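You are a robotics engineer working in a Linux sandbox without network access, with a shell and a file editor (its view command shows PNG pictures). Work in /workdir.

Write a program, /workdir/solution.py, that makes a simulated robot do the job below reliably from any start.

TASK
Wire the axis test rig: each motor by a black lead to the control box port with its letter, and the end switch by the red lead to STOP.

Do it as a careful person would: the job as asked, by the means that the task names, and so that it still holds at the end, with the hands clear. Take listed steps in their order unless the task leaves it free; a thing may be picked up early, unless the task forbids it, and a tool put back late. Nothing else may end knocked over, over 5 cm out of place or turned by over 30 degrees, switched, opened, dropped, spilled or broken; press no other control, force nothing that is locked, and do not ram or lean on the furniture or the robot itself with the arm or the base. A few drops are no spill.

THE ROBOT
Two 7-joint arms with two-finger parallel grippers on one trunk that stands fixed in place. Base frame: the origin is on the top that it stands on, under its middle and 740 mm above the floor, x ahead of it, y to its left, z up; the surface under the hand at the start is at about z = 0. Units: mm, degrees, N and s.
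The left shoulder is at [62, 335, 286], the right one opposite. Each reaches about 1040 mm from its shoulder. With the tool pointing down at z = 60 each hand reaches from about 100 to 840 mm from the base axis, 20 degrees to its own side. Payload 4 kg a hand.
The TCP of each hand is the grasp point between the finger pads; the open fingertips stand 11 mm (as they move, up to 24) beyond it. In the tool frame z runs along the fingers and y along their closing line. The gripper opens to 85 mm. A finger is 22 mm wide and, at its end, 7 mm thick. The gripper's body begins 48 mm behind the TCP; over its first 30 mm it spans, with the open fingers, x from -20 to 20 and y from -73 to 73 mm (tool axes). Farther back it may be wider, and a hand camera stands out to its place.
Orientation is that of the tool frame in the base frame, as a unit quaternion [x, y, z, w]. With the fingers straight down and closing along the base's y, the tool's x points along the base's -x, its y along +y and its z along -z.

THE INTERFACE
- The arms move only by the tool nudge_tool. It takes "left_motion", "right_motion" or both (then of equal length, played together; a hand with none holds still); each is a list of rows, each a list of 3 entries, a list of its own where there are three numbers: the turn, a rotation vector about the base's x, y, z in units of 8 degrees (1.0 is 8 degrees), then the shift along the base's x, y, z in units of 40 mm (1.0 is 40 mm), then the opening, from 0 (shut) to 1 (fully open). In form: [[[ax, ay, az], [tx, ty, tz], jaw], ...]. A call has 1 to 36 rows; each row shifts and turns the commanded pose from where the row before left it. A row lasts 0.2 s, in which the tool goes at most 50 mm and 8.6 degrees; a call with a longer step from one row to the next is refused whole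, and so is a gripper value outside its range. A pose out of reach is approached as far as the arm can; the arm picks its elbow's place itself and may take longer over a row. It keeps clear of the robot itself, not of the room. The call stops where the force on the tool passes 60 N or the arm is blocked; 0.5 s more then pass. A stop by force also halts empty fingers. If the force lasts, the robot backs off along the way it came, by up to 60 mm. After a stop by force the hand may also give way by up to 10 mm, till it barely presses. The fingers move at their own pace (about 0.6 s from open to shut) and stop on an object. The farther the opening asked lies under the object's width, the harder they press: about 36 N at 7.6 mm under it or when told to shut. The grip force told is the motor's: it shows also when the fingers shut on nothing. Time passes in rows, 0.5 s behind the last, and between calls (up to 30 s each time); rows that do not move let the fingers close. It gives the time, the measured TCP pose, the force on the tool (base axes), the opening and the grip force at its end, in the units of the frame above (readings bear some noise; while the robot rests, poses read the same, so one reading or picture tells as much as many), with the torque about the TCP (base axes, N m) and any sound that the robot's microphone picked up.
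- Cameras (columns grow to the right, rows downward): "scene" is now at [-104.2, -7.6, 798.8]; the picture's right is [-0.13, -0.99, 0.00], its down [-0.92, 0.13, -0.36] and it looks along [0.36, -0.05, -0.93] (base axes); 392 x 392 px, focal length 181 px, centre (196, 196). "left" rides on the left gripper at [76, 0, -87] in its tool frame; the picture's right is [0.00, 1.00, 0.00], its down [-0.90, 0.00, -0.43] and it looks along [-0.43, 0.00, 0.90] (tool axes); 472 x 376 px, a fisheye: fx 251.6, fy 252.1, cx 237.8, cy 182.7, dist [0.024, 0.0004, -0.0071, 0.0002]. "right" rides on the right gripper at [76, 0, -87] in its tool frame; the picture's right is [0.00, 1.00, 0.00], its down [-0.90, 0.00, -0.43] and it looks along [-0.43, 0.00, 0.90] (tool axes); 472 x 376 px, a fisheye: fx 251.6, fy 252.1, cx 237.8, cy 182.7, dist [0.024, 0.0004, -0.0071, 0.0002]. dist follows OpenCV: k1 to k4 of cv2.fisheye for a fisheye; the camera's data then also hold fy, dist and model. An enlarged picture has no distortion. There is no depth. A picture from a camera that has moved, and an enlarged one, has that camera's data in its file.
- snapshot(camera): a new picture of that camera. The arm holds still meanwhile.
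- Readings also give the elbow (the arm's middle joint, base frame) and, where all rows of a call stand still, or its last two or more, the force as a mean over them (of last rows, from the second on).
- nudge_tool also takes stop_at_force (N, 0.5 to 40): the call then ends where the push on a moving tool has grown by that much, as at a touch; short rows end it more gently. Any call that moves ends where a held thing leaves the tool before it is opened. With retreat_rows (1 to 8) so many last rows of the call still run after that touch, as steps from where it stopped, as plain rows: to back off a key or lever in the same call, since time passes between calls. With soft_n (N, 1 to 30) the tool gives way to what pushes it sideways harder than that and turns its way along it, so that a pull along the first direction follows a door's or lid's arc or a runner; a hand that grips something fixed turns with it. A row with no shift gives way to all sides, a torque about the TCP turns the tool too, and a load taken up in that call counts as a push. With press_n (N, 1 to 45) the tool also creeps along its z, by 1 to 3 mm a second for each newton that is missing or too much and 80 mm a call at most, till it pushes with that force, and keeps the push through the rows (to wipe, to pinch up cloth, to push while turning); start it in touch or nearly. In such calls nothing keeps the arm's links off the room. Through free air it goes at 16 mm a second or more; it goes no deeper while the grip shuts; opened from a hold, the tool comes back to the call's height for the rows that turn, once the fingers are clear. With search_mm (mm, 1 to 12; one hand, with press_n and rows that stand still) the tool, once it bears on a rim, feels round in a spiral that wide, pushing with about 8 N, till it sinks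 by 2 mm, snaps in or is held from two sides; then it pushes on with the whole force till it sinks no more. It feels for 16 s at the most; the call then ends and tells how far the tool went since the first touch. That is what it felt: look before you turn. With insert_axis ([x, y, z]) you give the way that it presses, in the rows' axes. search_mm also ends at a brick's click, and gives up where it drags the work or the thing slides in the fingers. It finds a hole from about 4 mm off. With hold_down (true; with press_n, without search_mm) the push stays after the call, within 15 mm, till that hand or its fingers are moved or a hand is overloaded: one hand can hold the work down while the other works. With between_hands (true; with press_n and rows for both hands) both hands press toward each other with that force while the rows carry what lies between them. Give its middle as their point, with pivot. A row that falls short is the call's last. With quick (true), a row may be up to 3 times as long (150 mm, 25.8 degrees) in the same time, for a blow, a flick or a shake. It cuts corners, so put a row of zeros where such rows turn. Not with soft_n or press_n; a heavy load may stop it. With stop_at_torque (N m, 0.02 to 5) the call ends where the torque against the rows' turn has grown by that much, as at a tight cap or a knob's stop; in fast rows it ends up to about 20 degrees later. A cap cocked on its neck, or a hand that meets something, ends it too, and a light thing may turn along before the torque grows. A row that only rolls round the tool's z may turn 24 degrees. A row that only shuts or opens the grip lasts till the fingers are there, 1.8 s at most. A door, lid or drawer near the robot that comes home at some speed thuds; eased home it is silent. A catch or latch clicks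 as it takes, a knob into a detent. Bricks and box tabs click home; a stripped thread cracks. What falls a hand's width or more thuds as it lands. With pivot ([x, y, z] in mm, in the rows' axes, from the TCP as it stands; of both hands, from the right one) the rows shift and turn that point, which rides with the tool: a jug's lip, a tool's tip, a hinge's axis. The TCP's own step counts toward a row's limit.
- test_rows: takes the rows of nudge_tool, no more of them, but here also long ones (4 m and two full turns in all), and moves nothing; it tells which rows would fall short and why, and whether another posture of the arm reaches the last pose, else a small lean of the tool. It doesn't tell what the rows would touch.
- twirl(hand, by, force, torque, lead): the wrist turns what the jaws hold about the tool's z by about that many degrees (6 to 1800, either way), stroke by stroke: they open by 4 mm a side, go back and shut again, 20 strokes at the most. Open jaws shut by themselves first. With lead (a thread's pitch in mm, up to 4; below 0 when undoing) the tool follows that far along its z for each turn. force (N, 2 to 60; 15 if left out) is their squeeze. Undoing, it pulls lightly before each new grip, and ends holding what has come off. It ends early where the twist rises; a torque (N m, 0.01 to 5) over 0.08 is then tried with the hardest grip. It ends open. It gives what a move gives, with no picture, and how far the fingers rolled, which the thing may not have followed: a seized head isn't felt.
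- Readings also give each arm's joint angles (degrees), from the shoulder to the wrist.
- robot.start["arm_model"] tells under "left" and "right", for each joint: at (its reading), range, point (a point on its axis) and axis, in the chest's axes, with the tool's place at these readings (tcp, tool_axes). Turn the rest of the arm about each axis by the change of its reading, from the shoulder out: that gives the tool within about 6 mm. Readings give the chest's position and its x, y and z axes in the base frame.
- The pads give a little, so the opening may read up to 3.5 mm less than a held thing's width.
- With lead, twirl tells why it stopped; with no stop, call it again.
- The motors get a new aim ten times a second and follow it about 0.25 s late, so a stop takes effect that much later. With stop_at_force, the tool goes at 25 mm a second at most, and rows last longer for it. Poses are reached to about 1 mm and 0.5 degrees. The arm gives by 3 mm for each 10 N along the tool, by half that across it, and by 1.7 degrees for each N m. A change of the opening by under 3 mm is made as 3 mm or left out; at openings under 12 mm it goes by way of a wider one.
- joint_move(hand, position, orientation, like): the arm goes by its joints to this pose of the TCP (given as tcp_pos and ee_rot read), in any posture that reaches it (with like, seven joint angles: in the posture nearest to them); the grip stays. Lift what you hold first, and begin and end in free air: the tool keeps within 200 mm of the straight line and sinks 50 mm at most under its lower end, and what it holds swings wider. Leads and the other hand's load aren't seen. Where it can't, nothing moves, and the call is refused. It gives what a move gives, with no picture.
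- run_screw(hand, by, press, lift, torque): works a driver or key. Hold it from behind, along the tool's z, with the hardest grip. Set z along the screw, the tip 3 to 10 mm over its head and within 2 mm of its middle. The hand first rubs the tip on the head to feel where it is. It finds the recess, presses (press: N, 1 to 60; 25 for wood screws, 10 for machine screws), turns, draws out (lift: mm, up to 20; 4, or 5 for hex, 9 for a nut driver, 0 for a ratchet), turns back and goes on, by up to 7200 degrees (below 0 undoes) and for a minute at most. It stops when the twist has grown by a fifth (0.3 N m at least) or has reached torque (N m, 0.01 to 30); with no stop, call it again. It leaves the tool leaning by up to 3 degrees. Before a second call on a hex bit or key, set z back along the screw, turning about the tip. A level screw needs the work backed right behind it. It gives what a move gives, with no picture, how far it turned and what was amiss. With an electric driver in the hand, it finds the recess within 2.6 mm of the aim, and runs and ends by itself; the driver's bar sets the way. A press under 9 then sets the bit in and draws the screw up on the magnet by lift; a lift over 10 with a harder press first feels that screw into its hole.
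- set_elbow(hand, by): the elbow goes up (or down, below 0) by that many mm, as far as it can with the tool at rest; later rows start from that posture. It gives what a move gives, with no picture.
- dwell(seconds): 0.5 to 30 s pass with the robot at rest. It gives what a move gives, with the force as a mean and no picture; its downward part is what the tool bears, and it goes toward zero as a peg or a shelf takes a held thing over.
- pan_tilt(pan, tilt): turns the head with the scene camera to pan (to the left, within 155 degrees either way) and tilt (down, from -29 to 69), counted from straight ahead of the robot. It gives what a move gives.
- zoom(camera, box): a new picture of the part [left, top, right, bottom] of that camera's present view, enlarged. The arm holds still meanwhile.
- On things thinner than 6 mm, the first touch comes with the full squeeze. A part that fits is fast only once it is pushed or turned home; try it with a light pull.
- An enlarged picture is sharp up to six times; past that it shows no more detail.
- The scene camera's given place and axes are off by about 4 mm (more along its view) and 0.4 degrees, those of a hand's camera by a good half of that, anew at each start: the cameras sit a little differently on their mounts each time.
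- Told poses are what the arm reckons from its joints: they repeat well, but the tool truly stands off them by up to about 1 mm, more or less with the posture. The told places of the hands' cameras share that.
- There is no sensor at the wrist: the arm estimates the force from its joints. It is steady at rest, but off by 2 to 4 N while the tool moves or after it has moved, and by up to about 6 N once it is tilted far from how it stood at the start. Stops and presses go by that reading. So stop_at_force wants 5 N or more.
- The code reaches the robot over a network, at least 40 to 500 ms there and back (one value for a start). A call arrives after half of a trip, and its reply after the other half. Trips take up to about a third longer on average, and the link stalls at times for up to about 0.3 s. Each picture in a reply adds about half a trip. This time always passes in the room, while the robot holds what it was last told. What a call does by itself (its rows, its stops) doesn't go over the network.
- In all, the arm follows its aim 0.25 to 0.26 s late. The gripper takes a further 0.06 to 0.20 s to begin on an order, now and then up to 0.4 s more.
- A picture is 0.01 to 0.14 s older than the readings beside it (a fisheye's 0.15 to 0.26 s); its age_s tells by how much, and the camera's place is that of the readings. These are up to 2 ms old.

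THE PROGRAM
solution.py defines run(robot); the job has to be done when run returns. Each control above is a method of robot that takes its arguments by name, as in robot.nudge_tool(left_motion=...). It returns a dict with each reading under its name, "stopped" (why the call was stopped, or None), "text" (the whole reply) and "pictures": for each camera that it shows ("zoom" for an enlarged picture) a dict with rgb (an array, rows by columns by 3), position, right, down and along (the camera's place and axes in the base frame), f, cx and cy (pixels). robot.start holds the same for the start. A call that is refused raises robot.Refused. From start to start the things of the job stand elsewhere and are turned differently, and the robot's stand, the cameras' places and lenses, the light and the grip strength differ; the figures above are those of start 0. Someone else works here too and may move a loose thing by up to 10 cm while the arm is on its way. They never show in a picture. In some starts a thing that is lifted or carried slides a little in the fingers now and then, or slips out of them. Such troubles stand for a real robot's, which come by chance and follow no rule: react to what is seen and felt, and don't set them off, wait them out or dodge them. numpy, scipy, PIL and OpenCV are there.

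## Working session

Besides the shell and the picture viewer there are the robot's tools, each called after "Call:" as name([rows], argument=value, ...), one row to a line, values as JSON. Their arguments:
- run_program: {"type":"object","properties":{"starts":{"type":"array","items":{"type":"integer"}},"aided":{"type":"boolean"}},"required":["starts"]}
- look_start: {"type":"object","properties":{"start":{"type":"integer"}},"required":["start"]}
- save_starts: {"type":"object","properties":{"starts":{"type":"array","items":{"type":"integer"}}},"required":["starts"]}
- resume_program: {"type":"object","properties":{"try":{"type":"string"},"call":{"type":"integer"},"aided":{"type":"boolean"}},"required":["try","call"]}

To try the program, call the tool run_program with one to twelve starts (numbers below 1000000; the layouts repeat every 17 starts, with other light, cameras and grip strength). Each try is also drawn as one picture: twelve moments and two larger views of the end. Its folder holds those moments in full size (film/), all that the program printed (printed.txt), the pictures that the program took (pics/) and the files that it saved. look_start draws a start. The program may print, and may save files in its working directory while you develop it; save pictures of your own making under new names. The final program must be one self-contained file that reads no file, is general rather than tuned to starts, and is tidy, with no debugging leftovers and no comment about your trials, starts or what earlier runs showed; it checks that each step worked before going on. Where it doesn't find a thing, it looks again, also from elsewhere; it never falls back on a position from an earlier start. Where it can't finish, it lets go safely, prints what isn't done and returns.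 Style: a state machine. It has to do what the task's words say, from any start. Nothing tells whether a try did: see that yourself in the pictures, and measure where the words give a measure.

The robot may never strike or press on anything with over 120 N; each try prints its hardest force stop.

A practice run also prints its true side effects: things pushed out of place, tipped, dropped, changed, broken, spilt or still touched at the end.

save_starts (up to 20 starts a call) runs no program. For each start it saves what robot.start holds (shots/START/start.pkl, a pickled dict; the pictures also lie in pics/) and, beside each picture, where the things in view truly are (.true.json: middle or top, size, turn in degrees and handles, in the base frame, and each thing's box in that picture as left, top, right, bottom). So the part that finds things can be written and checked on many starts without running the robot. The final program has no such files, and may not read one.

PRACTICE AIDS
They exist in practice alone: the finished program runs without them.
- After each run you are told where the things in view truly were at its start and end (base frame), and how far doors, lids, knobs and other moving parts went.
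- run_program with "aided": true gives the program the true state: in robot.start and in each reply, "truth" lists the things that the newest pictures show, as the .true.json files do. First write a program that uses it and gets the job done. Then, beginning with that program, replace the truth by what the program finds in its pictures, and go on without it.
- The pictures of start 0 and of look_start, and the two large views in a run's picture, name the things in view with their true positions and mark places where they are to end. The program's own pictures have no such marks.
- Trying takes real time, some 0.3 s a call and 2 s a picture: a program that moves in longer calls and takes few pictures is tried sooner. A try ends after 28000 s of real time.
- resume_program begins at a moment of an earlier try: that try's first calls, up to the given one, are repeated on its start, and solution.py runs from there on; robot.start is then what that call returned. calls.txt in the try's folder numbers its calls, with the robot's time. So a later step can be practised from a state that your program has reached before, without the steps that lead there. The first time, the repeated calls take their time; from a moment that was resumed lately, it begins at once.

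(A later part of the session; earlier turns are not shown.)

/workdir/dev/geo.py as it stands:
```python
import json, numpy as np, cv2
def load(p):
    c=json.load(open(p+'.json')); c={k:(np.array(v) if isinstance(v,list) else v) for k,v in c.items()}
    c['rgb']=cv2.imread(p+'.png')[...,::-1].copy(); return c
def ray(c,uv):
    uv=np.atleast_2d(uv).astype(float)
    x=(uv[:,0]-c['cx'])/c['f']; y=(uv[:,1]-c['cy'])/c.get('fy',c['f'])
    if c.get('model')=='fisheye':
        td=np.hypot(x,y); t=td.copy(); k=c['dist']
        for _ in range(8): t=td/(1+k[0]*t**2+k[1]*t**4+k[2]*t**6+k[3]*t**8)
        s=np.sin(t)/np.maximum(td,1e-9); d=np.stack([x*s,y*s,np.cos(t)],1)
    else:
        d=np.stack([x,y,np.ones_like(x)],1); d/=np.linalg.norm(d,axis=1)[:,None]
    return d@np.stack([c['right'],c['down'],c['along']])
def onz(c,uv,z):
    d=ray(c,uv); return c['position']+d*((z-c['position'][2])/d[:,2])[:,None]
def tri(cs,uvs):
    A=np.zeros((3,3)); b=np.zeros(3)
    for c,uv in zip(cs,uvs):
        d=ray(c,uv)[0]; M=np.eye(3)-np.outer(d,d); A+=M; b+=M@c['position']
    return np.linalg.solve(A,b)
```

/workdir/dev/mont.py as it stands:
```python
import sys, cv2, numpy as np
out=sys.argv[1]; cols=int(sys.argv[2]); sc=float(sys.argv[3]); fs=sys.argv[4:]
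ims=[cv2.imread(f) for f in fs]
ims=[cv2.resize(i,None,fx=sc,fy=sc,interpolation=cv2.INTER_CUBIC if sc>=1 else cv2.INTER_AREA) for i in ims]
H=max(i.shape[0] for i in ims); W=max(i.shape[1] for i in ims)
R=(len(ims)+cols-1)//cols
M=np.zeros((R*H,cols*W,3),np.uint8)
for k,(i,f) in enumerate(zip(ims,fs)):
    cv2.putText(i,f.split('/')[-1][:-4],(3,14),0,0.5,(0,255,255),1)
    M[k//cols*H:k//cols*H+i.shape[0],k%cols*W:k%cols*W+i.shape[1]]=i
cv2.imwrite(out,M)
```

```bash
cd /workdir; cat > dev/lib1.py <<'E'
import numpy as np, cv2, pickle, time
from scipy.spatial.transform import Rotation as Rot
np.set_printoptions(precision=2,suppress=True,linewidth=200)
Z=np.array([0,0,1.])
def unit(v):
    v=np.asarray(v,float); return v/np.linalg.norm(v)
def frame(z,x):
    z=unit(z); x=unit(np.asarray(x,float)-z*np.dot(x,z)); return Rot.from_matrix(np.stack([x,np.cross(z,x),z],1))
def down(yaw=0,pitch=0):
    return Rot.from_euler('z',yaw,degrees=True)*Rot.from_euler('y',pitch,degrees=True)*Rot.from_quat([0,1,0,0])
def project(c,P):
    P=np.atleast_2d(P)-c['position']
    x,y,z=P@c['right'],P@c['down'],P@c['along']
    if c.get('model')=='fisheye':
        r=np.hypot(x,y); t=np.arctan2(r,z); k=c['dist']
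        td=t*(1+k[0]*t**2+k[1]*t**4+k[2]*t**6+k[3]*t**8)
        s=td/np.maximum(r,1e-9)
        return np.stack([c['cx']+c['f']*x*s,c['cy']+c['fy']*y*s],1)
    return np.stack([c['cx']+c['f']*x/z,c['cy']+c.get('fy',c['f'])*y/z],1)
CAM=np.array([76,0,-87.]); CAMR=Rot.from_matrix(np.array([[0,1,0],[-.903,0,-.43],[-.43,0,.903]]).T)
class R:
    def __init__(s,robot):
        s.robot=robot; s.r=robot.start; s.jaw={h:min(1,s.r[h+'_gripper_width']/85) if s.r[h+'_gripper_force']<5 else 0 for h in('left','right')}
    def pose(s,h): return np.array(s.r[h+'_tcp_pos'],float), Rot.from_quat(s.r[h+'_ee_rot'])
    def rows(s,h,p1,R1=None,jaw=None,step=45,ang=8):
        p0,R0=s.pose(h)
        R1=R0 if R1 is None else R1
        if jaw is not None: s.jaw[h]=jaw
        rv=(R1*R0.inv()).as_rotvec(degrees=True); d=np.array(p1,float)-p0
        n=int(max(1,np.ceil(np.linalg.norm(d)/step),np.ceil(np.linalg.norm(rv)/ang)))
        return [[list(rv/n/8),list(d/n/40),s.jaw[h]] for _ in range(n)]
    def show(s,h,tag=''):
        r=s.r
        extra=[l for l in r['text'].split('\n') if not l.startswith(('left_','right_','chest','head','time')) and 'allow a turn' not in l]
        print(tag,h,'t',r['time'],'p',r[h+'_tcp_pos'],'F',r[h+'_force'],'T',r[h+'_torque'],'w',r[h+'_gripper_width'],r[h+'_gripper_force'],'q',np.round(r[h+'_joint angles']),r['stopped'],extra)
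    def nudge(s,h,rows,**k):
        s.r=s.robot.nudge_tool(**{h+'_motion':rows},**k); s.show(h); return s.r
    def go(s,h,p,R1=None,jaw=None,step=45,ang=8,**k):
        rows=s.rows(h,p,R1,jaw,step,ang)
        for i in range(0,len(rows),36): s.nudge(h,rows[i:i+36],**k)
        return s.r
    def by(s,h,d,**k): return s.go(h,s.pose(h)[0]+d,**k)
    def grip(s,h,jaw):
        s.jaw[h]=jaw; return s.nudge(h,[[[0,0,0],[0,0,0],jaw]]*2)
    def jm(s,h,p,R1,**k):
        s.r=s.robot.joint_move(hand=h,position=list(map(float,p)),orientation=list(map(float,R1.as_quat())),**k); s.show(h,'jm')
    def camto(s,h,eye,target,dn,jm=True):
        a=unit(np.array(target,float)-eye); d=unit(dn-a*np.dot(dn,a)); C=Rot.from_matrix(np.stack([np.cross(d,a),d,a],1))
        Rt=C*CAMR.inv(); p=np.array(eye)-Rt.apply(CAM)
        (s.jm if jm else s.go)(h,p,Rt)
    def cam(s,h):
        if h=='scene': return s.scene
        p,Rt=s.pose(h); M=(Rt*CAMR).as_matrix()
        return dict(position=p+Rt.apply(CAM),right=M[:,0],down=M[:,1],along=M[:,2],f=251.6,fy=252.1,cx=237.8,cy=182.7,model='fisheye',dist=[.024,.0004,-.0071,.0002])
    def zoom(s,h,P,half):
        u,v=project(s.cam(h),P)[0]; W,H=(392,392) if h=='scene' else (472,376)
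        u=np.clip(u,half,W-half); v=np.clip(v,half,H-half)
        z=s.robot.zoom(camera=h,box=[u-half,v-half,u+half,v+half]); s.truth=z.get('truth'); return z['pictures']['zoom']
    def snap(s,h):
        z=s.robot.snapshot(camera=h); s.truth=z.get('truth')
        if h=='scene': s.scene=z['pictures'][h]
        return z['pictures'][h]
E
cat dev/lib1.py > solution.py; cat >> solution.py <<'E'
def run(robot):
    b=R(robot); b.scene=robot.start['pictures']['scene']
    # rig from several sides
    c=np.array([195,88,50.])
    for eye in ([260,0,260],[330,150,240],[400,50,200]):
        b.camto('right',np.array(eye,float),c,np.array([1,0,0.]))
        b.zoom('right',c,130)
    b.jm('right',[400,-150,250],down(0))
    # leads from above
    b.camto('left',np.array([420,200,330.]),[430,200,0],np.array([1,0,0.]))
    b.zoom('left',[430,200,0],130)
    # watch from the +y side
    P=np.array([418,219,5.5])
    b.jm('left',[330,420,250],down(0))
    a=np.array([0.02,1,0]); th=np.radians(35)
    z=np.cos(th)*a-np.sin(th)*Z
    Rg=frame(z,Z)
    rows=b.rows('right',P-z*120,Rg)
    t=robot.test_rows(right_motion=rows); print(t)
    b.go('right',P-z*120,Rg,jaw=0.4)
    b.snap('right')
    b.snap('scene')
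    b.zoom('scene',P-z*100,50)
    b.camto('left',np.array([640,170,120.]),P-z*100,-Z)
    b.snap('left')
    b.zoom('left',P-z*120,150)
E
```

```text
(no output)
```

Call:
run_program(starts=[16], aided=true)

```text
start 16: the program crashed; ended at 29 s after 16 calls; force stops 0; side effects: none; picture: runs/005_start16/film.png
truly, at the start (base frame, mm): black motor lead middle [439.0, 124.0, 6.0]; motor plug middle [418.0, 219.0, 6.0], turned 45.0 degrees; motor plug middle [457.0, 221.0, 6.0], turned 46.0 degrees; black motor lead middle [530.0, 118.0, 5.0]; motor plug middle [500.0, 210.0, 6.0], turned 52.0 degrees; motor plug middle [540.0, 216.0, 6.0], turned 56.0 degrees; black motor lead middle [56.0, -228.0, 4.0]; motor plug middle [132.0, -168.0, 6.0], turned -17.0 degrees; motor plug middle [151.0, -204.0, 6.0], turned -11.0 degrees; red switch lead middle [307.0, 287.0, 10.0]; switch plug middle [296.0, 375.0, 6.0], turned -176.0 degrees; switch plug middle [337.0, 376.0, 6.0], turned 0.0 degrees; orange t-shirt middle [245.0, -393.0, 30.0], its own corners (two of the hem, then the upper outer ends) [[266.0, -316.0, 2.0], [216.0, -382.0, 5.0], [159.0, -381.0, 1.0], [334.0, -338.0, 1.0]], the middle of its top edge [220.0, -491.0, 9.0], 18% lying open; axis test rig middle [195.0, 88.0, 34.0], turned -74.0 degrees
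truly, at the end (base frame, mm): black motor lead middle [439.0, 124.0, 6.0]; motor plug middle [418.0, 219.0, 6.0], turned 45.0 degrees; motor plug middle [457.0, 221.0, 6.0], turned 46.0 degrees; black motor lead middle [530.0, 118.0, 5.0]; motor plug middle [500.0, 210.0, 6.0], turned 52.0 degrees; motor plug middle [540.0, 216.0, 6.0], turned 56.0 degrees; black motor lead middle [56.0, -228.0, 4.0]; motor plug middle [132.0, -168.0, 6.0], turned -17.0 degrees; motor plug middle [151.0, -204.0, 6.0], turned -11.0 degrees; red switch lead middle [307.0, 287.0, 10.0]; switch plug middle [296.0, 375.0, 6.0], turned -176.0 degrees; switch plug middle [337.0, 376.0, 6.0], turned 0.0 degrees; axis test rig middle [195.0, 88.0, 34.0], turned -74.0 degrees; yellow towel middle [247.0, 606.0, 19.0], its own corners [[304.0, 553.0, 1.0], [344.0, 627.0, 1.0], [125.0, 639.0, 1.0], [177.0, 476.0, 1.0]], 27% lying open; memory stick middle [268.0, 766.0, 28.0], turned -90.0 degrees; orange terminal plug middle [312.0, 766.0, 18.0], turned -90.0 degrees
, 'centre': [307.0, 287.0, 10.0], 'corners': [[279.0, 234.0, 23.0], [303.0, 232.0, 19.0], [338.0, 359.0, 5.0], [297.0, 357.0, 6.0]], 'top_z': 27.0}, {'name': 'switch plug', 'centre': [296.0, 375.0, 6.0], 'size': [11.0, 13.0, 37.0], 'yaw': -176.0, 'tilt': 90, 'foot_top_z': [0.0, 11.0]}, {'name': 'switch plug', 'centre': [337.0, 376.0, 6.0], 'size': [11.0, 13.0, 37.0], 'yaw': 0.0, 'tilt': 90, 'foot_top_z': [0.0, 11.0]}, {'name': 'yellow towel', 'centre': [247.0, 606.0, 19.0], 'corners': [[108.0, 663.0, 15.0], [124.0, 507.0, 4.0], [342.0, 563.0, 27.0], [350.0, 661.0, 19.0]], 'top_z': 61.0, 'own_corners': [[304.0, 553.0, 1.0], [344.0, 627.0, 1.0], [125.0, 639.0, 1.0], [177.0, 476.0, 1.0]], 'lies_open': 0.27}, {'name': 'orange t-shirt',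 'centre': [245.0, -393.0, 30.0], 'corners': [[139.0, -383.0, 13.0], [209.0, -506.0, 6.0], [345.0, -393.0, 9.0], [340.0, -300.0, 15.0]], 'top_z': 88.0, 'own_corners': [[266.0, -316.0, 2.0], [216.0, -382.0, 5.0], [159.0, -381.0, 1.0], [334.0, -338.0, 1.0]], 'lies_open': 0.18, 'neck': [220.0, -491.0, 9.0]}, {'name': 'axis test rig', 'centre': [195.0, 88.0, 34.0], 'size': [300.0, 190.0, 68.0], 'yaw': -74.0, 'tilt': 0, 'foot_top_z': [0.0, 68.0]}, {'name': 'memory stick', 'centre': [268.0, 766.0, 28.0], 'size': [17.0, 8.0, 43.0], 'yaw': -90.0, 'tilt': 0, 'foot_top_z': [7.0, 50.0]}], 'pictures': {}}
 right t 26.9 p [417.0, 120.3, 74.0] F [0.0, -0.5, -0.7] T [0.18, 0.11, 0.04] w 33.7 0.1 q [ -8.  72. -60. 114. -20.  -8.  97.] None []
Traceback (most recent call last):
  File "solution.py", line 86, in run
    b.camto('left',np.array([640,170,120.]),P-z*100,-Z)
    ~~~~~~~^^^^^^^^^^^^^^^^^^^^^^^^^^^^^^^^^^^^^^^^^^^^
  File "solution.py", line 50, in camto
    (s.jm if jm else s.go)(h,p,Rt)
    ~~~~~~~~~~~~~~~~~~~~~~^^^^^^^^
  File "solution.py", line 46, in jm
    s.r=s.robot.joint_move(hand=h,position=list(map(float,p)),orientation=list(map(float,R1.as_quat())),**k); s.show(h,'jm')
        ~~~~~~~~~~~~~~~~~~^^^^^^^^^^^^^^^^^^^^^^^^^^^^^^^^^^^^^^^^^^^^^^^^^^^^^^^^^^^^^^^^^^^^^^^^^^^^^^^^^^
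Refused: it found no way there; nothing moved
```

```bash
cd /workdir; cut -c1-300 runs/005_start16/printed.txt | head -20; cat runs/005_start16/calls.txt; ls runs/005_start16/pics/*.png; P=runs/005_start16/pics; python3 dev/mont.py dev/a.png 3 1.2 $(ls $P/*.png | grep -v /000)
```

```text
jm right t 2.4 p [259.3, 45.1, 153.0] F [-0.5, -0.2, -1.6] T [0.21, 0.25, 0.03] w 85.3 0.1 q [  7.  53. -49.  94.  -7.  62. 145.] None []
jm right t 6.5 p [293.7, 115.6, 135.4] F [0.1, -0.8, -0.2] T [0.13, 0.27, 0.18] w 85.3 0.0 q [ 36.  80. -41.  33.  -4. 116. 107.] None []
jm right t 9.4 p [330.0, 72.6, 111.0] F [-0.9, -1.1, -0.5] T [-0.09, 0.31, 0.0] w 85.3 0.0 q [ 22.  93. -57.  34.  -2. 118. 134.] None []
jm right t 14.0 p [399.5, -150.1, 249.6] F [-0.7, -0.5, 0.8] T [0.16, -0.03, -0.04] w 85.3 0.1 q [-10.  21. -52. 100.  18.  67. 134.] None []
jm left t 16.2 p [454.1, 199.6, 219.1] F [0.8, -0.3, 1.0] T [-0.08, 0.09, 0.01] w 85.3 0.0 q [-14.  48. -58.  76.  24.  94. 138.] None []
jm left t 23.1 p [330.3, 420.3, 249.5] F [-1.3, -0.1, -0.9] T [0.03, -0.26, 0.04] w 85.3 0.0 q [ 97. -48.  66. 118.  43.  88. 137.] None []
{'stopped': None, 'text': 'every row is in reach', 'every row is in reach': '', 'truth': [{'name': 'black motor lead', 'centre': [439.0, 124.0, 6.0], 'corners': [[418.0, 201.0, 5.0], [421.0, 63.0, 8.0], [456.0, 64.0, 3.0], [458.0, 203.0, 6.0]], 'top_z': 10.0}, {'name': 'motor plug', 'centre': [418.0
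 right t 26.9 p [417.0, 120.3, 74.0] F [0.0, -0.5, -0.7] T [0.18, 0.11, 0.04] w 33.7 0.1 q [ -8.  72. -60. 114. -20.  -8.  97.] None []
Traceback (most recent call last):
  File "solution.py", line 86, in run
    b.camto('left',np.array([640,170,120.]),P-z*100,-Z)
    ~~~~~~~^^^^^^^^^^^^^^^^^^^^^^^^^^^^^^^^^^^^^^^^^^^^
  File "solution.py", line 50, in camto
    (s.jm if jm else s.go)(h,p,Rt)
    ~~~~~~~~~~~~~~~~~~~~~~^^^^^^^^
  File "solution.py", line 46, in jm
1 2.4 s joint_move
2 2.6 s zoom
3 6.5 s joint_move
4 6.9 s zoom
5 9.4 s joint_move
6 9.7 s zoom
7 14.0 s joint_move
8 16.2 s joint_move
9 16.5 s zoom
10 23.1 s joint_move
11 23.4 s test_rows
12 26.9 s nudge_tool
13 27.2 s snapshot
14 27.7 s snapshot
15 28.2 s zoom
runs/005_start16/pics/000_left.png
runs/005_start16/pics/000_right.png
runs/005_start16/pics/000_scene.png
runs/005_start16/pics/002_zoom.png
runs/005_start16/pics/005_zoom.png
runs/005_start16/pics/007_zoom.png
runs/005_start16/pics/011_zoom.png
runs/005_start16/pics/016_right.png
runs/005_start16/pics/017_scene.png
runs/005_start16/pics/018_zoom.png
```

View /workdir/dev/a.png

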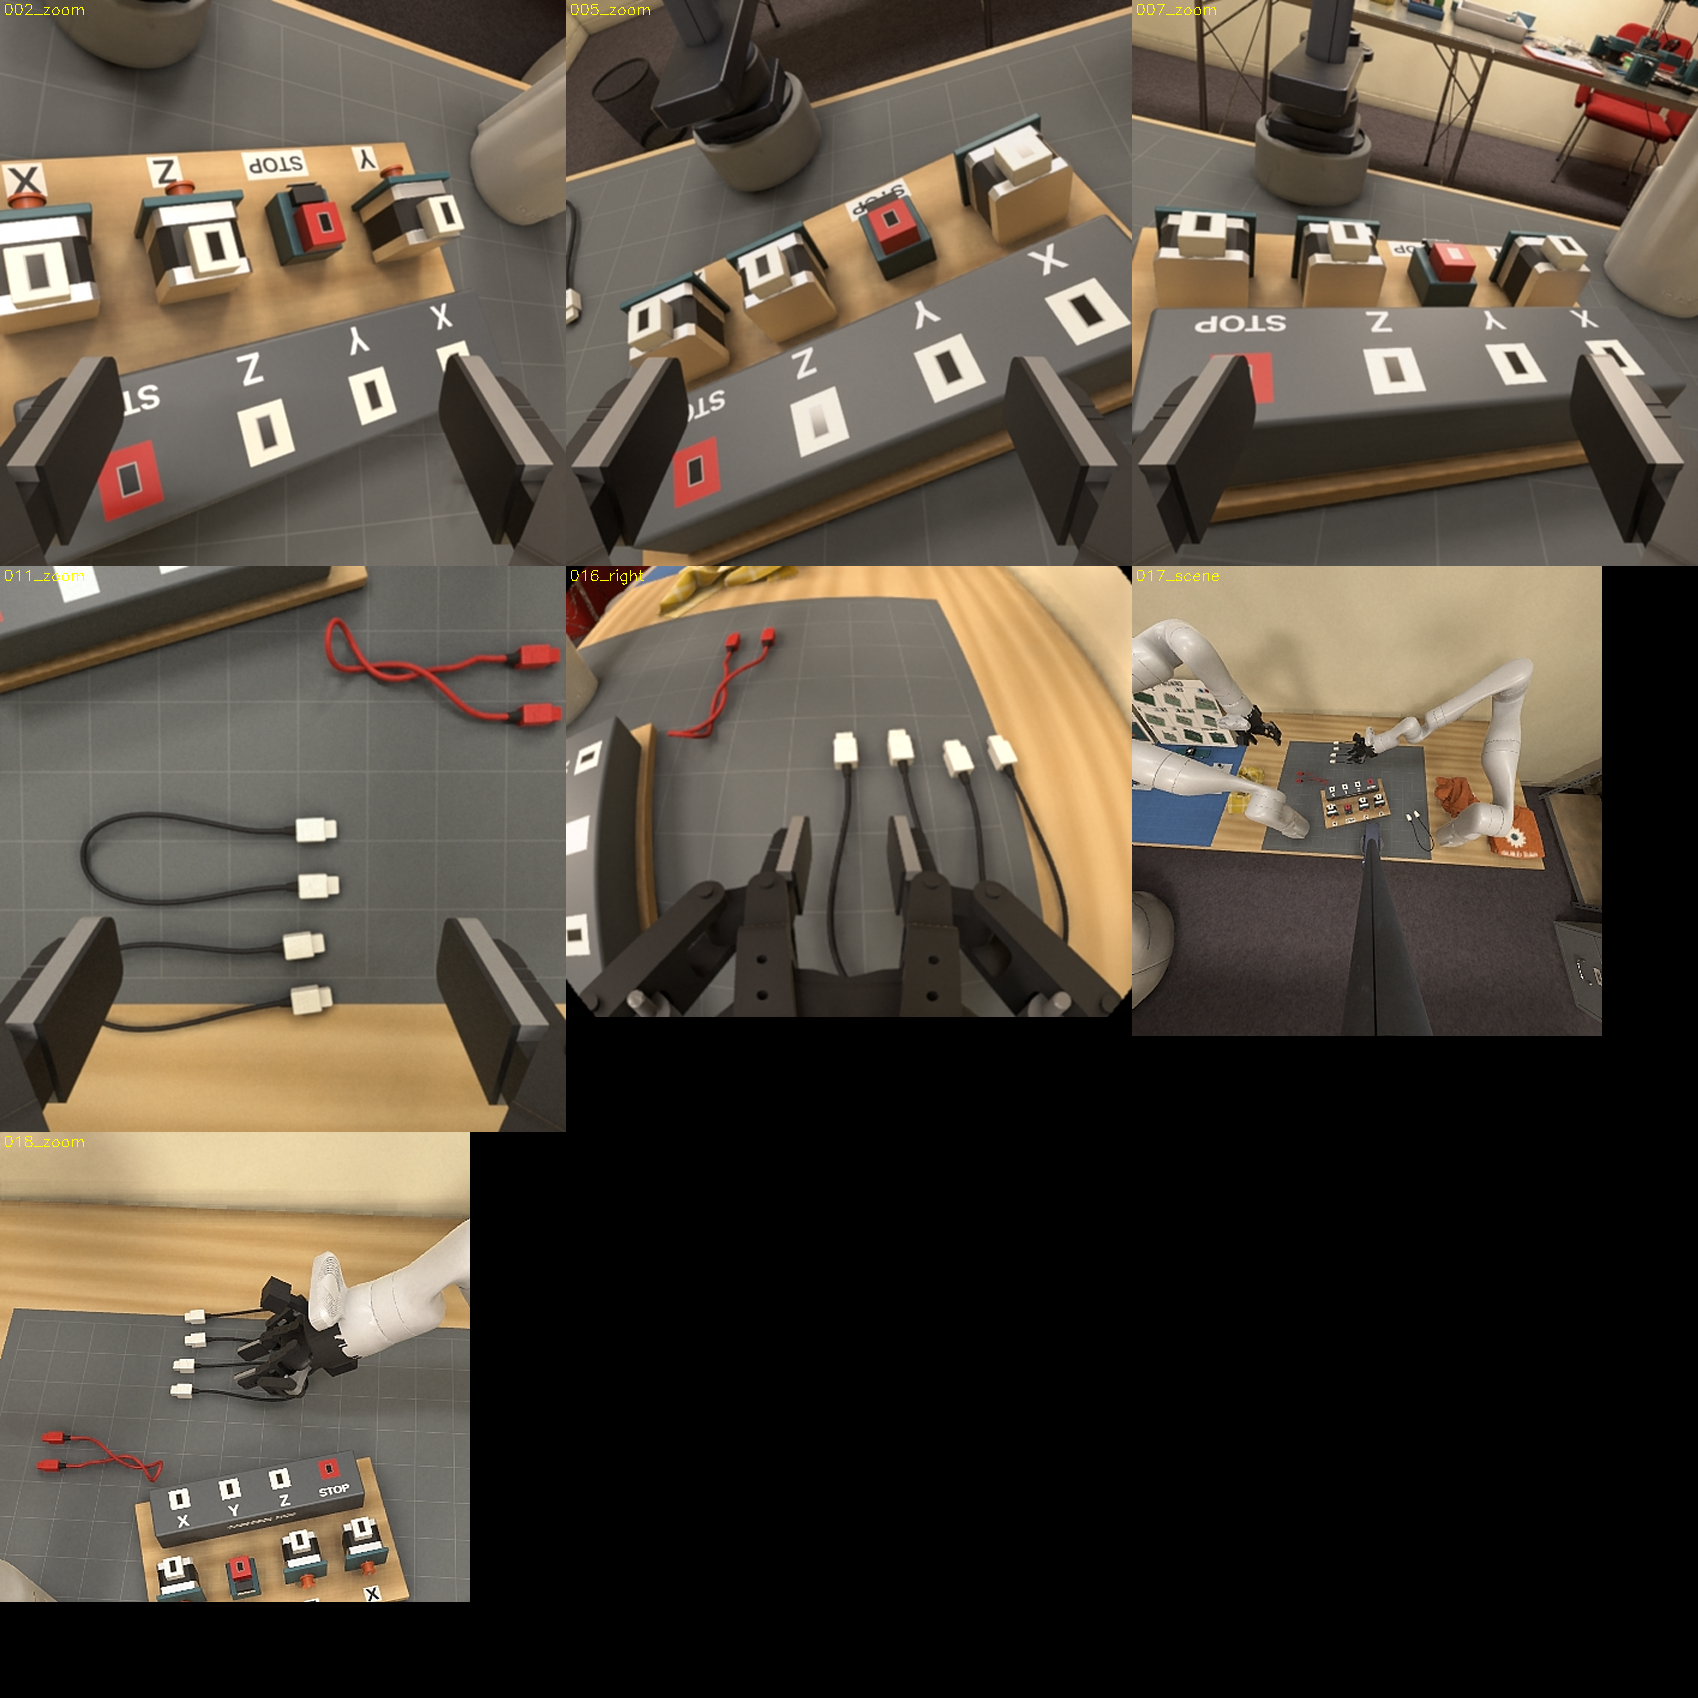

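```bash
cd /workdir/dev; cat > t2.py <<'E'
from geo import *
from scipy.spatial.transform import Rotation as Rot
np.set_printoptions(precision=1,suppress=True)
cs=[load(f'../runs/005_start16/pics/{n}_zoom') for n in ('002','005','007')]
pts={'mX':[(36,273),(649,319),(1202,225)],'mZ':[(213,243),(763,267),(1350,233)],'mS':[(325,219),(891,218),(1455,253)],'mY':[(447,210),(1027,151),(1567,242)],
'bS':[(130,479),(695,472),None],'bZ':[(266,433),(819,421),(1394,369)],'bY':[(372,394),(950,367),(1515,362)],'bX':[None,(1087,310),(1612,358)],
'pole_top':[None,(652,103),(1258,66)],'pole_top2':[None,(727,143),(1340,68)]}
R=Rot.from_euler('z',-74,degrees=True)
for n,uv in pts.items():
    cc=[c for c,u in zip(cs,uv) if u]; uu=[(np.array(u)-[566*i,0])/1.2 for i,u in enumerate(uv) if u]
    p=tri(cc,uu); print(n,p,R.inv().apply(p-[195,88,0]))
E
python3 t2.py
```

```text
mX [206.1 -23.6  65.2] [110.4 -20.1  65.2]
mZ [185.4  45.4  66.1] [ 38.3 -20.9  66.1]
mS [154.9 113.   48.9] [-35.  -31.6  48.9]
mY [143.9 186.7  66.4] [-108.9  -22.    66.4]
bS [285.1  18.2  56.1] [91.9 67.4 56.1]
bZ [268.4  76.   55.7] [31.8 67.2 55.7]
bY [250.6 134.2  54.8] [-29.1  66.2  54.8]
bX [233.1 192.6  53.5] [-90.   65.4  53.5]
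pole_top [ 47.  -41.4  99.6] [  83.6 -177.9   99.6]
pole_top2 [140.   34.  125.1] [ 36.8 -67.8 125.1]
```

```bash
cd /workdir; sed -i "s/def __init__(s,robot):/def __init__(s,robot):\n        if 'left_tcp_pos' not in robot.start: robot.start=robot.dwell(seconds=0.5)/" dev/lib1.py; cat dev/lib1.py > solution.py; cat >> solution.py <<'E'
def run(robot):
    b=R(robot); b.snap('scene')
    a=unit([0.03,1,0]); th=np.radians(35)
    front=np.array([418,219,0])+a*10.5
    z=np.cos(th)*a-np.sin(th)*Z; Rg=frame(z,Z)
    E=front-7.8*a+10.3*Z
    p=E-23.5*z
    b.go('right',p-z*10+Z*25,Rg,jaw=0.33)
    b.zoom('right',front,70)
    b.go('right',p,Rg,step=10,stop_at_force=8)
    b.zoom('right',front,70)
    b.grip('right',0)
    b.zoom('right',front,70)
    b.zoom('scene',front,33)
    b.by('right',[0,0,60],step=20)
    b.zoom('right',front+60*Z,70)
    b.zoom('scene',front,50)
    Rin=Rot.from_rotvec(np.cross(a,-Z)*np.pi/2)*Rg
    b.go('right',[400,150,200],Rin,step=30)
    b.snap('right')
    b.zoom('scene',[400,150,100],50)
    b.camto('left',np.array([400,400,260.]),[400,150,130],-Z)
    b.zoom('left',[400,150,130],150)
    print([t for t in b.truth if 'plug' in t['name']])
E
```

```text
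(no output)
```

Call:
resume_program(try="005_start16", call=12, aided=true)

```text
start 16: the program ran to its end; ended at 45 s after 16 calls; force stops 0; side effects: rig lead x a is still touched; picture: runs/006_start16/film.png
truly, at the start (base frame, mm): black motor lead middle [439.0, 124.0, 6.0]; motor plug middle [418.0, 219.0, 6.0], turned 45.0 degrees; motor plug middle [457.0, 221.0, 6.0], turned 46.0 degrees; black motor lead middle [530.0, 118.0, 5.0]; motor plug middle [500.0, 210.0, 6.0], turned 52.0 degrees; motor plug middle [540.0, 216.0, 6.0], turned 56.0 degrees; black motor lead middle [56.0, -228.0, 4.0]; motor plug middle [132.0, -168.0, 6.0], turned -17.0 degrees; motor plug middle [151.0, -204.0, 6.0], turned -11.0 degrees; red switch lead middle [307.0, 287.0, 10.0]; switch plug middle [296.0, 375.0, 6.0], turned -176.0 degrees; switch plug middle [337.0, 376.0, 6.0], turned 0.0 degrees; orange t-shirt middle [245.0, -393.0, 30.0], its own corners (two of the hem, then the upper outer ends) [[266.0, -316.0, 2.0], [216.0, -382.0, 5.0], [159.0, -381.0, 1.0], [334.0, -338.0, 1.0]], the middle of its top edge [220.0, -491.0, 9.0], 18% lying open; axis test rig middle [195.0, 88.0, 34.0], turned -74.0 degrees
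truly, at the end (base frame, mm): black motor lead middle [448.0, 92.0, 139.0]; motor plug middle [403.0, 140.0, 165.0], turned -92.0 degrees; motor plug middle [456.0, 166.0, 17.0], turned -144.0 degrees; black motor lead middle [530.0, 118.0, 5.0]; motor plug middle [500.0, 210.0, 6.0], turned 52.0 degrees; motor plug middle [540.0, 216.0, 6.0], turned 56.0 degrees; black motor lead middle [56.0, -228.0, 4.0]; motor plug middle [132.0, -168.0, 6.0], turned -17.0 degrees; motor plug middle [151.0, -204.0, 6.0], turned -11.0 degrees; red switch lead middle [307.0, 287.0, 10.0]; switch plug middle [296.0, 375.0, 6.0], turned -176.0 degrees; switch plug middle [337.0, 376.0, 6.0], turned 0.0 degrees; axis test rig middle [195.0, 88.0, 34.0], turned -74.0 degrees; yellow towel middle [247.0, 606.0, 19.0], its own corners [[304.0, 553.0, 1.0], [344.0, 627.0, 1.0], [125.0, 639.0, 1.0], [177.0, 476.0, 1.0]], 27% lying open
 right t 28.6 p [417.0, 194.6, 54.7] F [0.4, -1.7, -1.4] T [0.29, -0.02, 0.18] w 27.5 0.1 q [  2.  76. -60. 106. -23. -12.  99.] None []
 right t 31.2 p [417.0, 201.8, 24.3] F [0.0, -1.8, 2.1] T [0.05, 0.09, 0.27] w 27.5 0.0 q [  3.  81. -60. 104. -20. -13.  99.] None []
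 right t 33.3 p [417.8, 201.2, 24.7] F [-0.4, -2.2, 2.2] T [0.05, -0.06, -0.01] w 16.0 44.8 q [  3.  81. -60. 104. -20. -13.  99.] None []
 right t 35.6 p [416.2, 202.5, 84.1] F [0.4, 0.1, -2.5] T [0.26, 0.08, 0.07] w 16.0 44.8 q [  4.  71. -60. 105. -24. -10.  95.] None []
 right t 40.7 p [403.6, 153.9, 185.9] F [0.9, -1.0, 1.9] T [0.48, 0.23, -0.01] w 16.0 45.4 q [ 62.  69.  16.  15.  -1. 118.  34.] None ['right hand out of reach, approached as far as the arm can: row 11 (row 11: joint 6 at its end (1 is at the shoulder); short by 3.0 mm and 3.0 degrees)']
jm left t 44.8 p [400.2, 315.6, 180.8] F [-3.5, -1.3, -2.3] T [-0.96, -0.34, 0.4] w 85.3 0.0 q [ 98. -89. 111. 106.  -2.  67. 112.] None []
[{'name': 'motor plug', 'centre': [403.0, 140.0, 165.0], 'size': [11.0, 16.0, 37.0], 'yaw': -92.0, 'tilt': 11, 'foot_top_z': [146.0, 184.0]}, {'name': 'motor plug', 'centre': [456.0, 166.0, 17.0], 'size': [11.0, 16.0, 37.0], 'yaw': -144.0, 'tilt': 41, 'foot_top_z': [-3.0, 38.0]}, {'name': 'motor plug', 'centre': [500.0, 210.0, 6.0], 'size': [11.0, 16.0, 37.0], 'yaw': 52.0, 'tilt': 90, 'foot_top_z': [0.0, 11.0]}, {'name': 'motor plug', 'centre': [540.0, 216.0, 6.0], 'size': [11.0, 16.0, 37.0], 'yaw': 56.0, 'tilt': 90, 'foot_top_z': [0.0, 11.0]}, {'name': 'motor plug', 'centre': [132.0, -168.0, 6.0], 'size': [11.0, 16.0, 37.0], 'yaw': -17.0, 'tilt': 90, 'foot_top_z': [0.0, 11.0]}, {'name': 'motor plug', 'centre': [151.0, -204.0, 6.0], 'size': [11.0, 16.0, 37.0], 'yaw': -11.0, 'tilt': 90, 'foot_top_z': [0.0, 11.0]}, {'name': 'switch plug', 'centre': [296.0, 375.0, 6.0], 'size': [11.0, 13.0, 37.0], 'yaw': -176.0, 'tilt': 90, 'foot_top_z': [0.0, 11.0]}, {'name': 'switch plug', 'centre': [337.0, 376.0, 6.0], 'size': [11.0, 13.0, 37.0], 'yaw': 0.0, 'tilt': 90, 'foot_top_z': [0.0, 11.0]}]
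```

```bash
cd /workdir; P=runs/006_start16/pics; ls $P/*.png; python3 dev/mont.py dev/a.png 3 1.1 $(ls $P/*.png | tail -9)
```

```text
runs/006_start16/pics/017_scene.png
runs/006_start16/pics/019_zoom.png
runs/006_start16/pics/021_zoom.png
runs/006_start16/pics/024_zoom.png
runs/006_start16/pics/025_zoom.png
runs/006_start16/pics/027_zoom.png
runs/006_start16/pics/028_zoom.png
runs/006_start16/pics/031_right.png
runs/006_start16/pics/032_zoom.png
runs/006_start16/pics/034_zoom.png
```

View /workdir/dev/a.png

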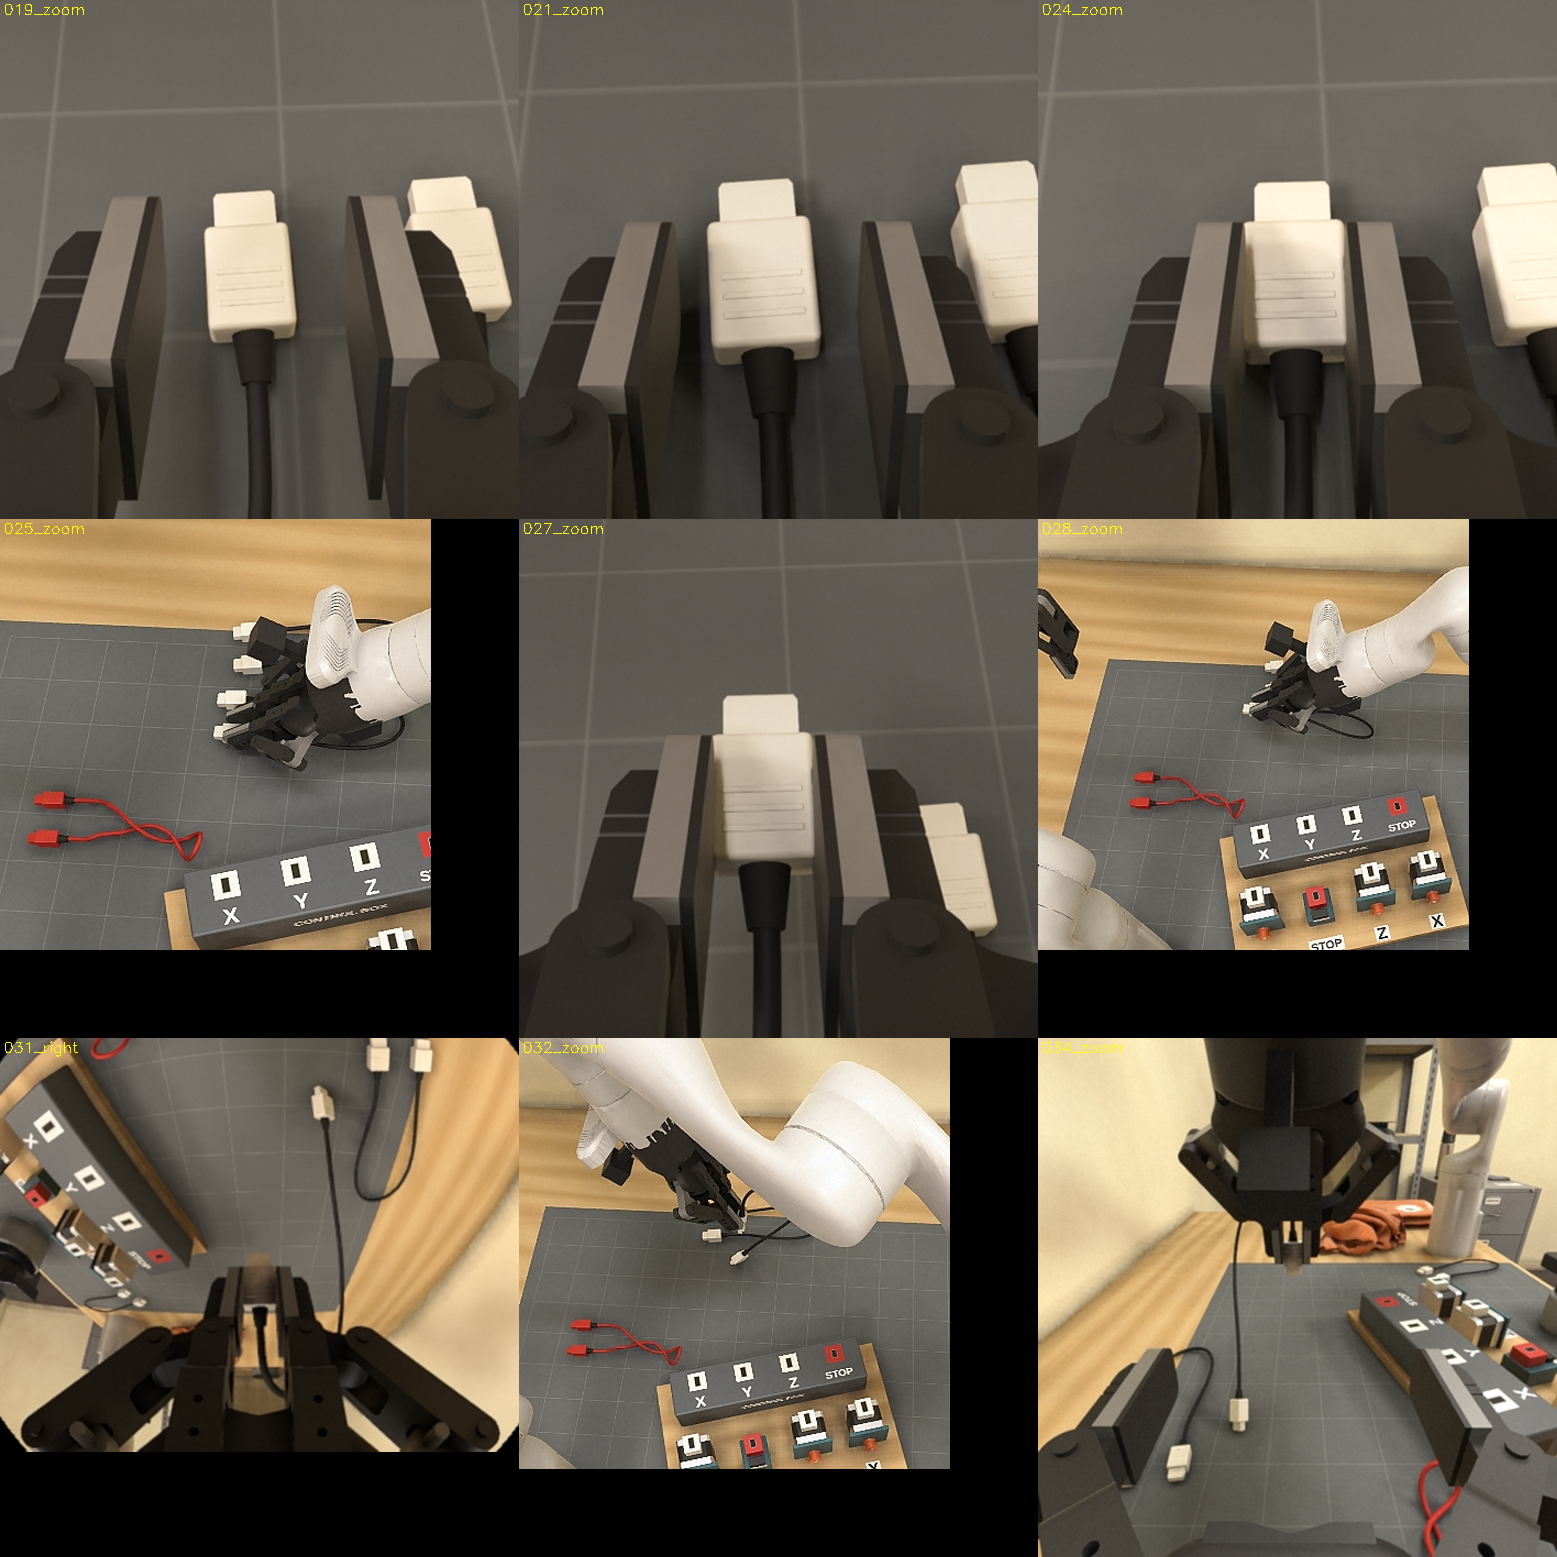

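```bash
cd /workdir; cat runs/006_start16/calls.txt | tail -18; cat dev/lib1.py > solution.py; cat >> solution.py <<'E'
def run(robot):
    b=R(robot); b.snap('scene')
    a=unit([0.03,1,0]); th=np.radians(35)
    front=np.array([418,219,5.5])+a*10.5
    z=np.cos(th)*a-np.sin(th)*Z; Rg=frame(z,Z)
    Ft=Rg.inv().apply(front-[417.8,201.2,24.7]); Ft[1]=0; print(Ft)
    u=np.array([0.276,-0.961,0]); v=np.cross(Z,u)
    Rin=frame(-np.cos(th)*Z-np.sin(th)*u,u)
    S=np.array([268.4,76,55.7])
    b.go('right',[400,120,170],frame(-Z,[0,1,0]))
    b.go('right',[400,100,170],frame(-Z,[-1,0,0]))
    b.go('right',[400,100,170],Rin)
    p=S-Rin.apply(Ft)
    b.go('right',p+Z*30)
    b.go('right',p+Z*12)
    b.zoom('right',S,70)
    b.camto('left',S+v*200+Z*110-u*80,S+20*Z,-Z)
    b.zoom('left',S+20*Z,100)
    b.zoom('left',S+10*Z,40)
    b.nudge('right',[[[0,0,0],[0,0,0],0]]*6,press_n=10,insert_axis=[0,0,-1],search_mm=4)
    b.zoom('left',S+10*Z,40)
    for f in (15,20,25,30,35,40):
        b.nudge('right',[[[0,0,0],[0,0,0],0]]*6,press_n=f,insert_axis=[0,0,-1])
    b.zoom('left',S+10*Z,40)
    b.grip('right',0.33)
    b.by('right',-Rin.apply([0,0,50]))
    b.zoom('left',S+10*Z,40)
    b.zoom('scene',S,50)
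    print([t for t in b.truth if 'plug' in t['name']][:2])
E
```

```text
11 23.4 s test_rows
12 26.9 s nudge_tool
13 27.2 s snapshot
14 28.6 s nudge_tool
15 28.9 s zoom
16 31.2 s nudge_tool
17 31.5 s zoom
18 33.3 s nudge_tool
19 33.6 s zoom
20 34.1 s zoom
21 35.6 s nudge_tool
22 35.9 s zoom
23 36.4 s zoom
24 40.7 s nudge_tool
25 41.0 s snapshot
26 41.5 s zoom
27 44.8 s joint_move
28 45.1 s zoom
```

Call:
resume_program(try="006_start16", call=21, aided=true)

```text
start 16: the program ran to its end; ended at 84 s after 23 calls; force stops 0; side effects: none; picture: runs/007_start16/film.png
truly, at the start (base frame, mm): black motor lead middle [439.0, 124.0, 6.0]; motor plug middle [418.0, 219.0, 6.0], turned 45.0 degrees; motor plug middle [457.0, 221.0, 6.0], turned 46.0 degrees; black motor lead middle [530.0, 118.0, 5.0]; motor plug middle [500.0, 210.0, 6.0], turned 52.0 degrees; motor plug middle [540.0, 216.0, 6.0], turned 56.0 degrees; black motor lead middle [56.0, -228.0, 4.0]; motor plug middle [132.0, -168.0, 6.0], turned -17.0 degrees; motor plug middle [151.0, -204.0, 6.0], turned -11.0 degrees; red switch lead middle [307.0, 287.0, 10.0]; switch plug middle [296.0, 375.0, 6.0], turned -176.0 degrees; switch plug middle [337.0, 376.0, 6.0], turned 0.0 degrees; orange t-shirt middle [245.0, -393.0, 30.0], its own corners (two of the hem, then the upper outer ends) [[266.0, -316.0, 2.0], [216.0, -382.0, 5.0], [159.0, -381.0, 1.0], [334.0, -338.0, 1.0]], the middle of its top edge [220.0, -491.0, 9.0], 18% lying open; axis test rig middle [195.0, 88.0, 34.0], turned -74.0 degrees
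truly, at the end (base frame, mm): black motor lead middle [278.0, 180.0, 32.0]; motor plug middle [277.0, 95.0, 64.0], turned 42.0 degrees; motor plug middle [365.0, 106.0, 8.0], turned 49.0 degrees; black motor lead middle [530.0, 118.0, 5.0]; motor plug middle [500.0, 210.0, 6.0], turned 52.0 degrees; motor plug middle [540.0, 216.0, 6.0], turned 56.0 degrees; black motor lead middle [56.0, -228.0, 4.0]; motor plug middle [132.0, -168.0, 6.0], turned -17.0 degrees; motor plug middle [151.0, -204.0, 6.0], turned -11.0 degrees; red switch lead middle [307.0, 287.0, 10.0]; switch plug middle [296.0, 375.0, 6.0], turned -176.0 degrees; switch plug middle [337.0, 376.0, 6.0], turned 0.0 degrees; axis test rig middle [195.0, 88.0, 34.0], turned -74.0 degrees; orange t-shirt middle [245.0, -393.0, 30.0], its own corners (two of the hem, then the upper outer ends) [[266.0, -316.0, 2.0], [216.0, -382.0, 5.0], [159.0, -381.0, 1.0], [334.0, -338.0, 1.0]], the middle of its top edge [220.0, -491.0, 9.0], 18% lying open
 94. -122.   98.   90.   89.  175.] None ['right hand out of reach, approached as far as the arm can: row 14 (row 14: joint 7 at its end (1 is at the shoulder); short by 0.0 mm and 8.0 degrees)']
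 right t 47.7 p [273.2, 57.5, 113.5] F [2.0, -0.4, -0.7] T [0.18, 0.28, 0.23] w 16.0 45.0 q [   3.   99. -117.  125.   96.   88.  151.] None []
 right t 48.7 p [273.8, 58.1, 95.8] F [1.3, -0.3, 0.8] T [-0.08, 0.23, 0.21] w 16.0 44.9 q [   2.  101. -115.  126.   98.   86.  152.] None []
jm left t 56.3 p [367.4, 152.5, 94.5] F [-2.0, -2.2, -1.5] T [-0.64, -0.04, -0.14] w 85.3 0.1 q [-23.  90. -44.  73. -12.  98. 133.] None []
 right t 66.0 p [273.4, 62.7, 93.3] F [-0.5, -1.7, 0.6] T [0.05, -0.07, 0.03] w 16.0 44.9 q [   2.  100. -113.  125.   98.   84.  153.] stopped in row 6 (right hand): it sank and bears again, or is held from two sides; the commanded pose is now the measured one ['the right tool went since the first touch: [-0.4, 4.8, -0.9]', 'stopped in row 6 (right hand): it sank and bears again, or is held from two sides; the commanded pose is now the measured one']
 right t 68.5 p [273.6, 62.2, 92.5] F [-3.0, -3.9, 14.9] T [0.22, -0.06, 0.11] w 16.0 44.8 q [   1.  101. -113.  125.   98.   84.  154.] None []
 right t 70.5 p [273.6, 62.0, 92.4] F [-3.7, -4.7, 20.7] T [0.33, 0.01, 0.15] w 16.0 45.4 q [   1.  101. -113.  126.   98.   83.  154.] None []
 right t 72.5 p [273.7, 61.9, 92.3] F [-4.1, -5.6, 24.7] T [0.35, 0.0, 0.16] w 16.0 45.0 q [   1.  101. -113.  126.   98.   83.  154.] None []
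 right t 74.6 p [273.7, 62.0, 92.2] F [-4.5, -9.1, 31.1] T [0.37, 0.04, 0.16] w 16.0 44.9 q [   1.  101. -113.  126.   99.   83.  154.] None []
 right t 76.5 p [273.8, 62.0, 92.0] F [-4.6, -7.3, 34.4] T [0.43, 0.06, 0.18] w 16.0 45.2 q [   1.  101. -112.  126.   99.   83.  154.] None []
 right t 78.6 p [273.7, 63.0, 91.2] F [-5.8, -7.4, 39.7] T [0.49, 0.0, 0.21] w 16.0 44.6 q [   0.  101. -112.  126.   99.   82.  155.] None []
 right t 81.4 p [273.4, 62.9, 91.6] F [0.2, -1.4, -0.1] T [0.19, 0.05, 0.09] w 27.5 0.0 q [   0.  101. -112.  126.   99.   82.  155.] None []
 right t 82.6 p [281.3, 35.1, 112.8] F [0.3, -0.3, -1.1] T [0.15, 0.14, 0.08] w 27.5 0.1 q [  -2.   98. -115.  126.   93.   84.  155.] None []
[{'name': 'motor plug', 'centre': [277.0, 95.0, 64.0], 'size': [11.0, 16.0, 37.0], 'yaw': 42.0, 'tilt': 90, 'foot_top_z': [56.0, 72.0]}, {'name': 'motor plug', 'centre': [365.0, 106.0, 8.0], 'size': [11.0, 16.0, 37.0], 'yaw': 49.0, 'tilt': 90, 'foot_top_z': [0.0, 16.0]}]
```

```bash
cd /workdir; P=runs/007_start16/pics; head -5 runs/007_start16/printed.txt;  python3 dev/mont.py dev/a.png 4 0.9 $(ls $P/*.png | tail -7)
```

```text
[ 0.5   0.   34.19]
 right t 38.4 p [401.3, 119.5, 170.4] F [-0.4, -0.8, 1.1] T [0.23, 0.06, 0.12] w 16.0 45.2 q [58. 41. 11. 72. -8. 67. 43.] None []
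 right t 41.6 p [399.7, 100.0, 169.2] F [-1.0, -1.1, 1.2] T [0.23, 0.03, -0.05] w 16.0 44.6 q [ 45.  40. -13.  76.   9.  65. 122.] None []
 right t 45.9 p [400.4, 100.0, 170.7] F [0.8, -1.0, -0.9] T [0.25, 0.41, 0.22] w 16.0 44.9 q [   3.   94. -122.   98.   90.   89.  175.] None ['right hand out of reach, approached as far as the arm can: row 14 (row 14: joint 7 at its end (1 is at the shoulder); short by 0.0 mm and 8.0 degrees)']
 right t 47.7 p [273.2, 57.5, 113.5] F [2.0, -0.4, -0.7] T [0.18, 0.28, 0.23] w 16.0 45.0 q [   3.   99. -117.  125.   96.   88.  151.] None []
```

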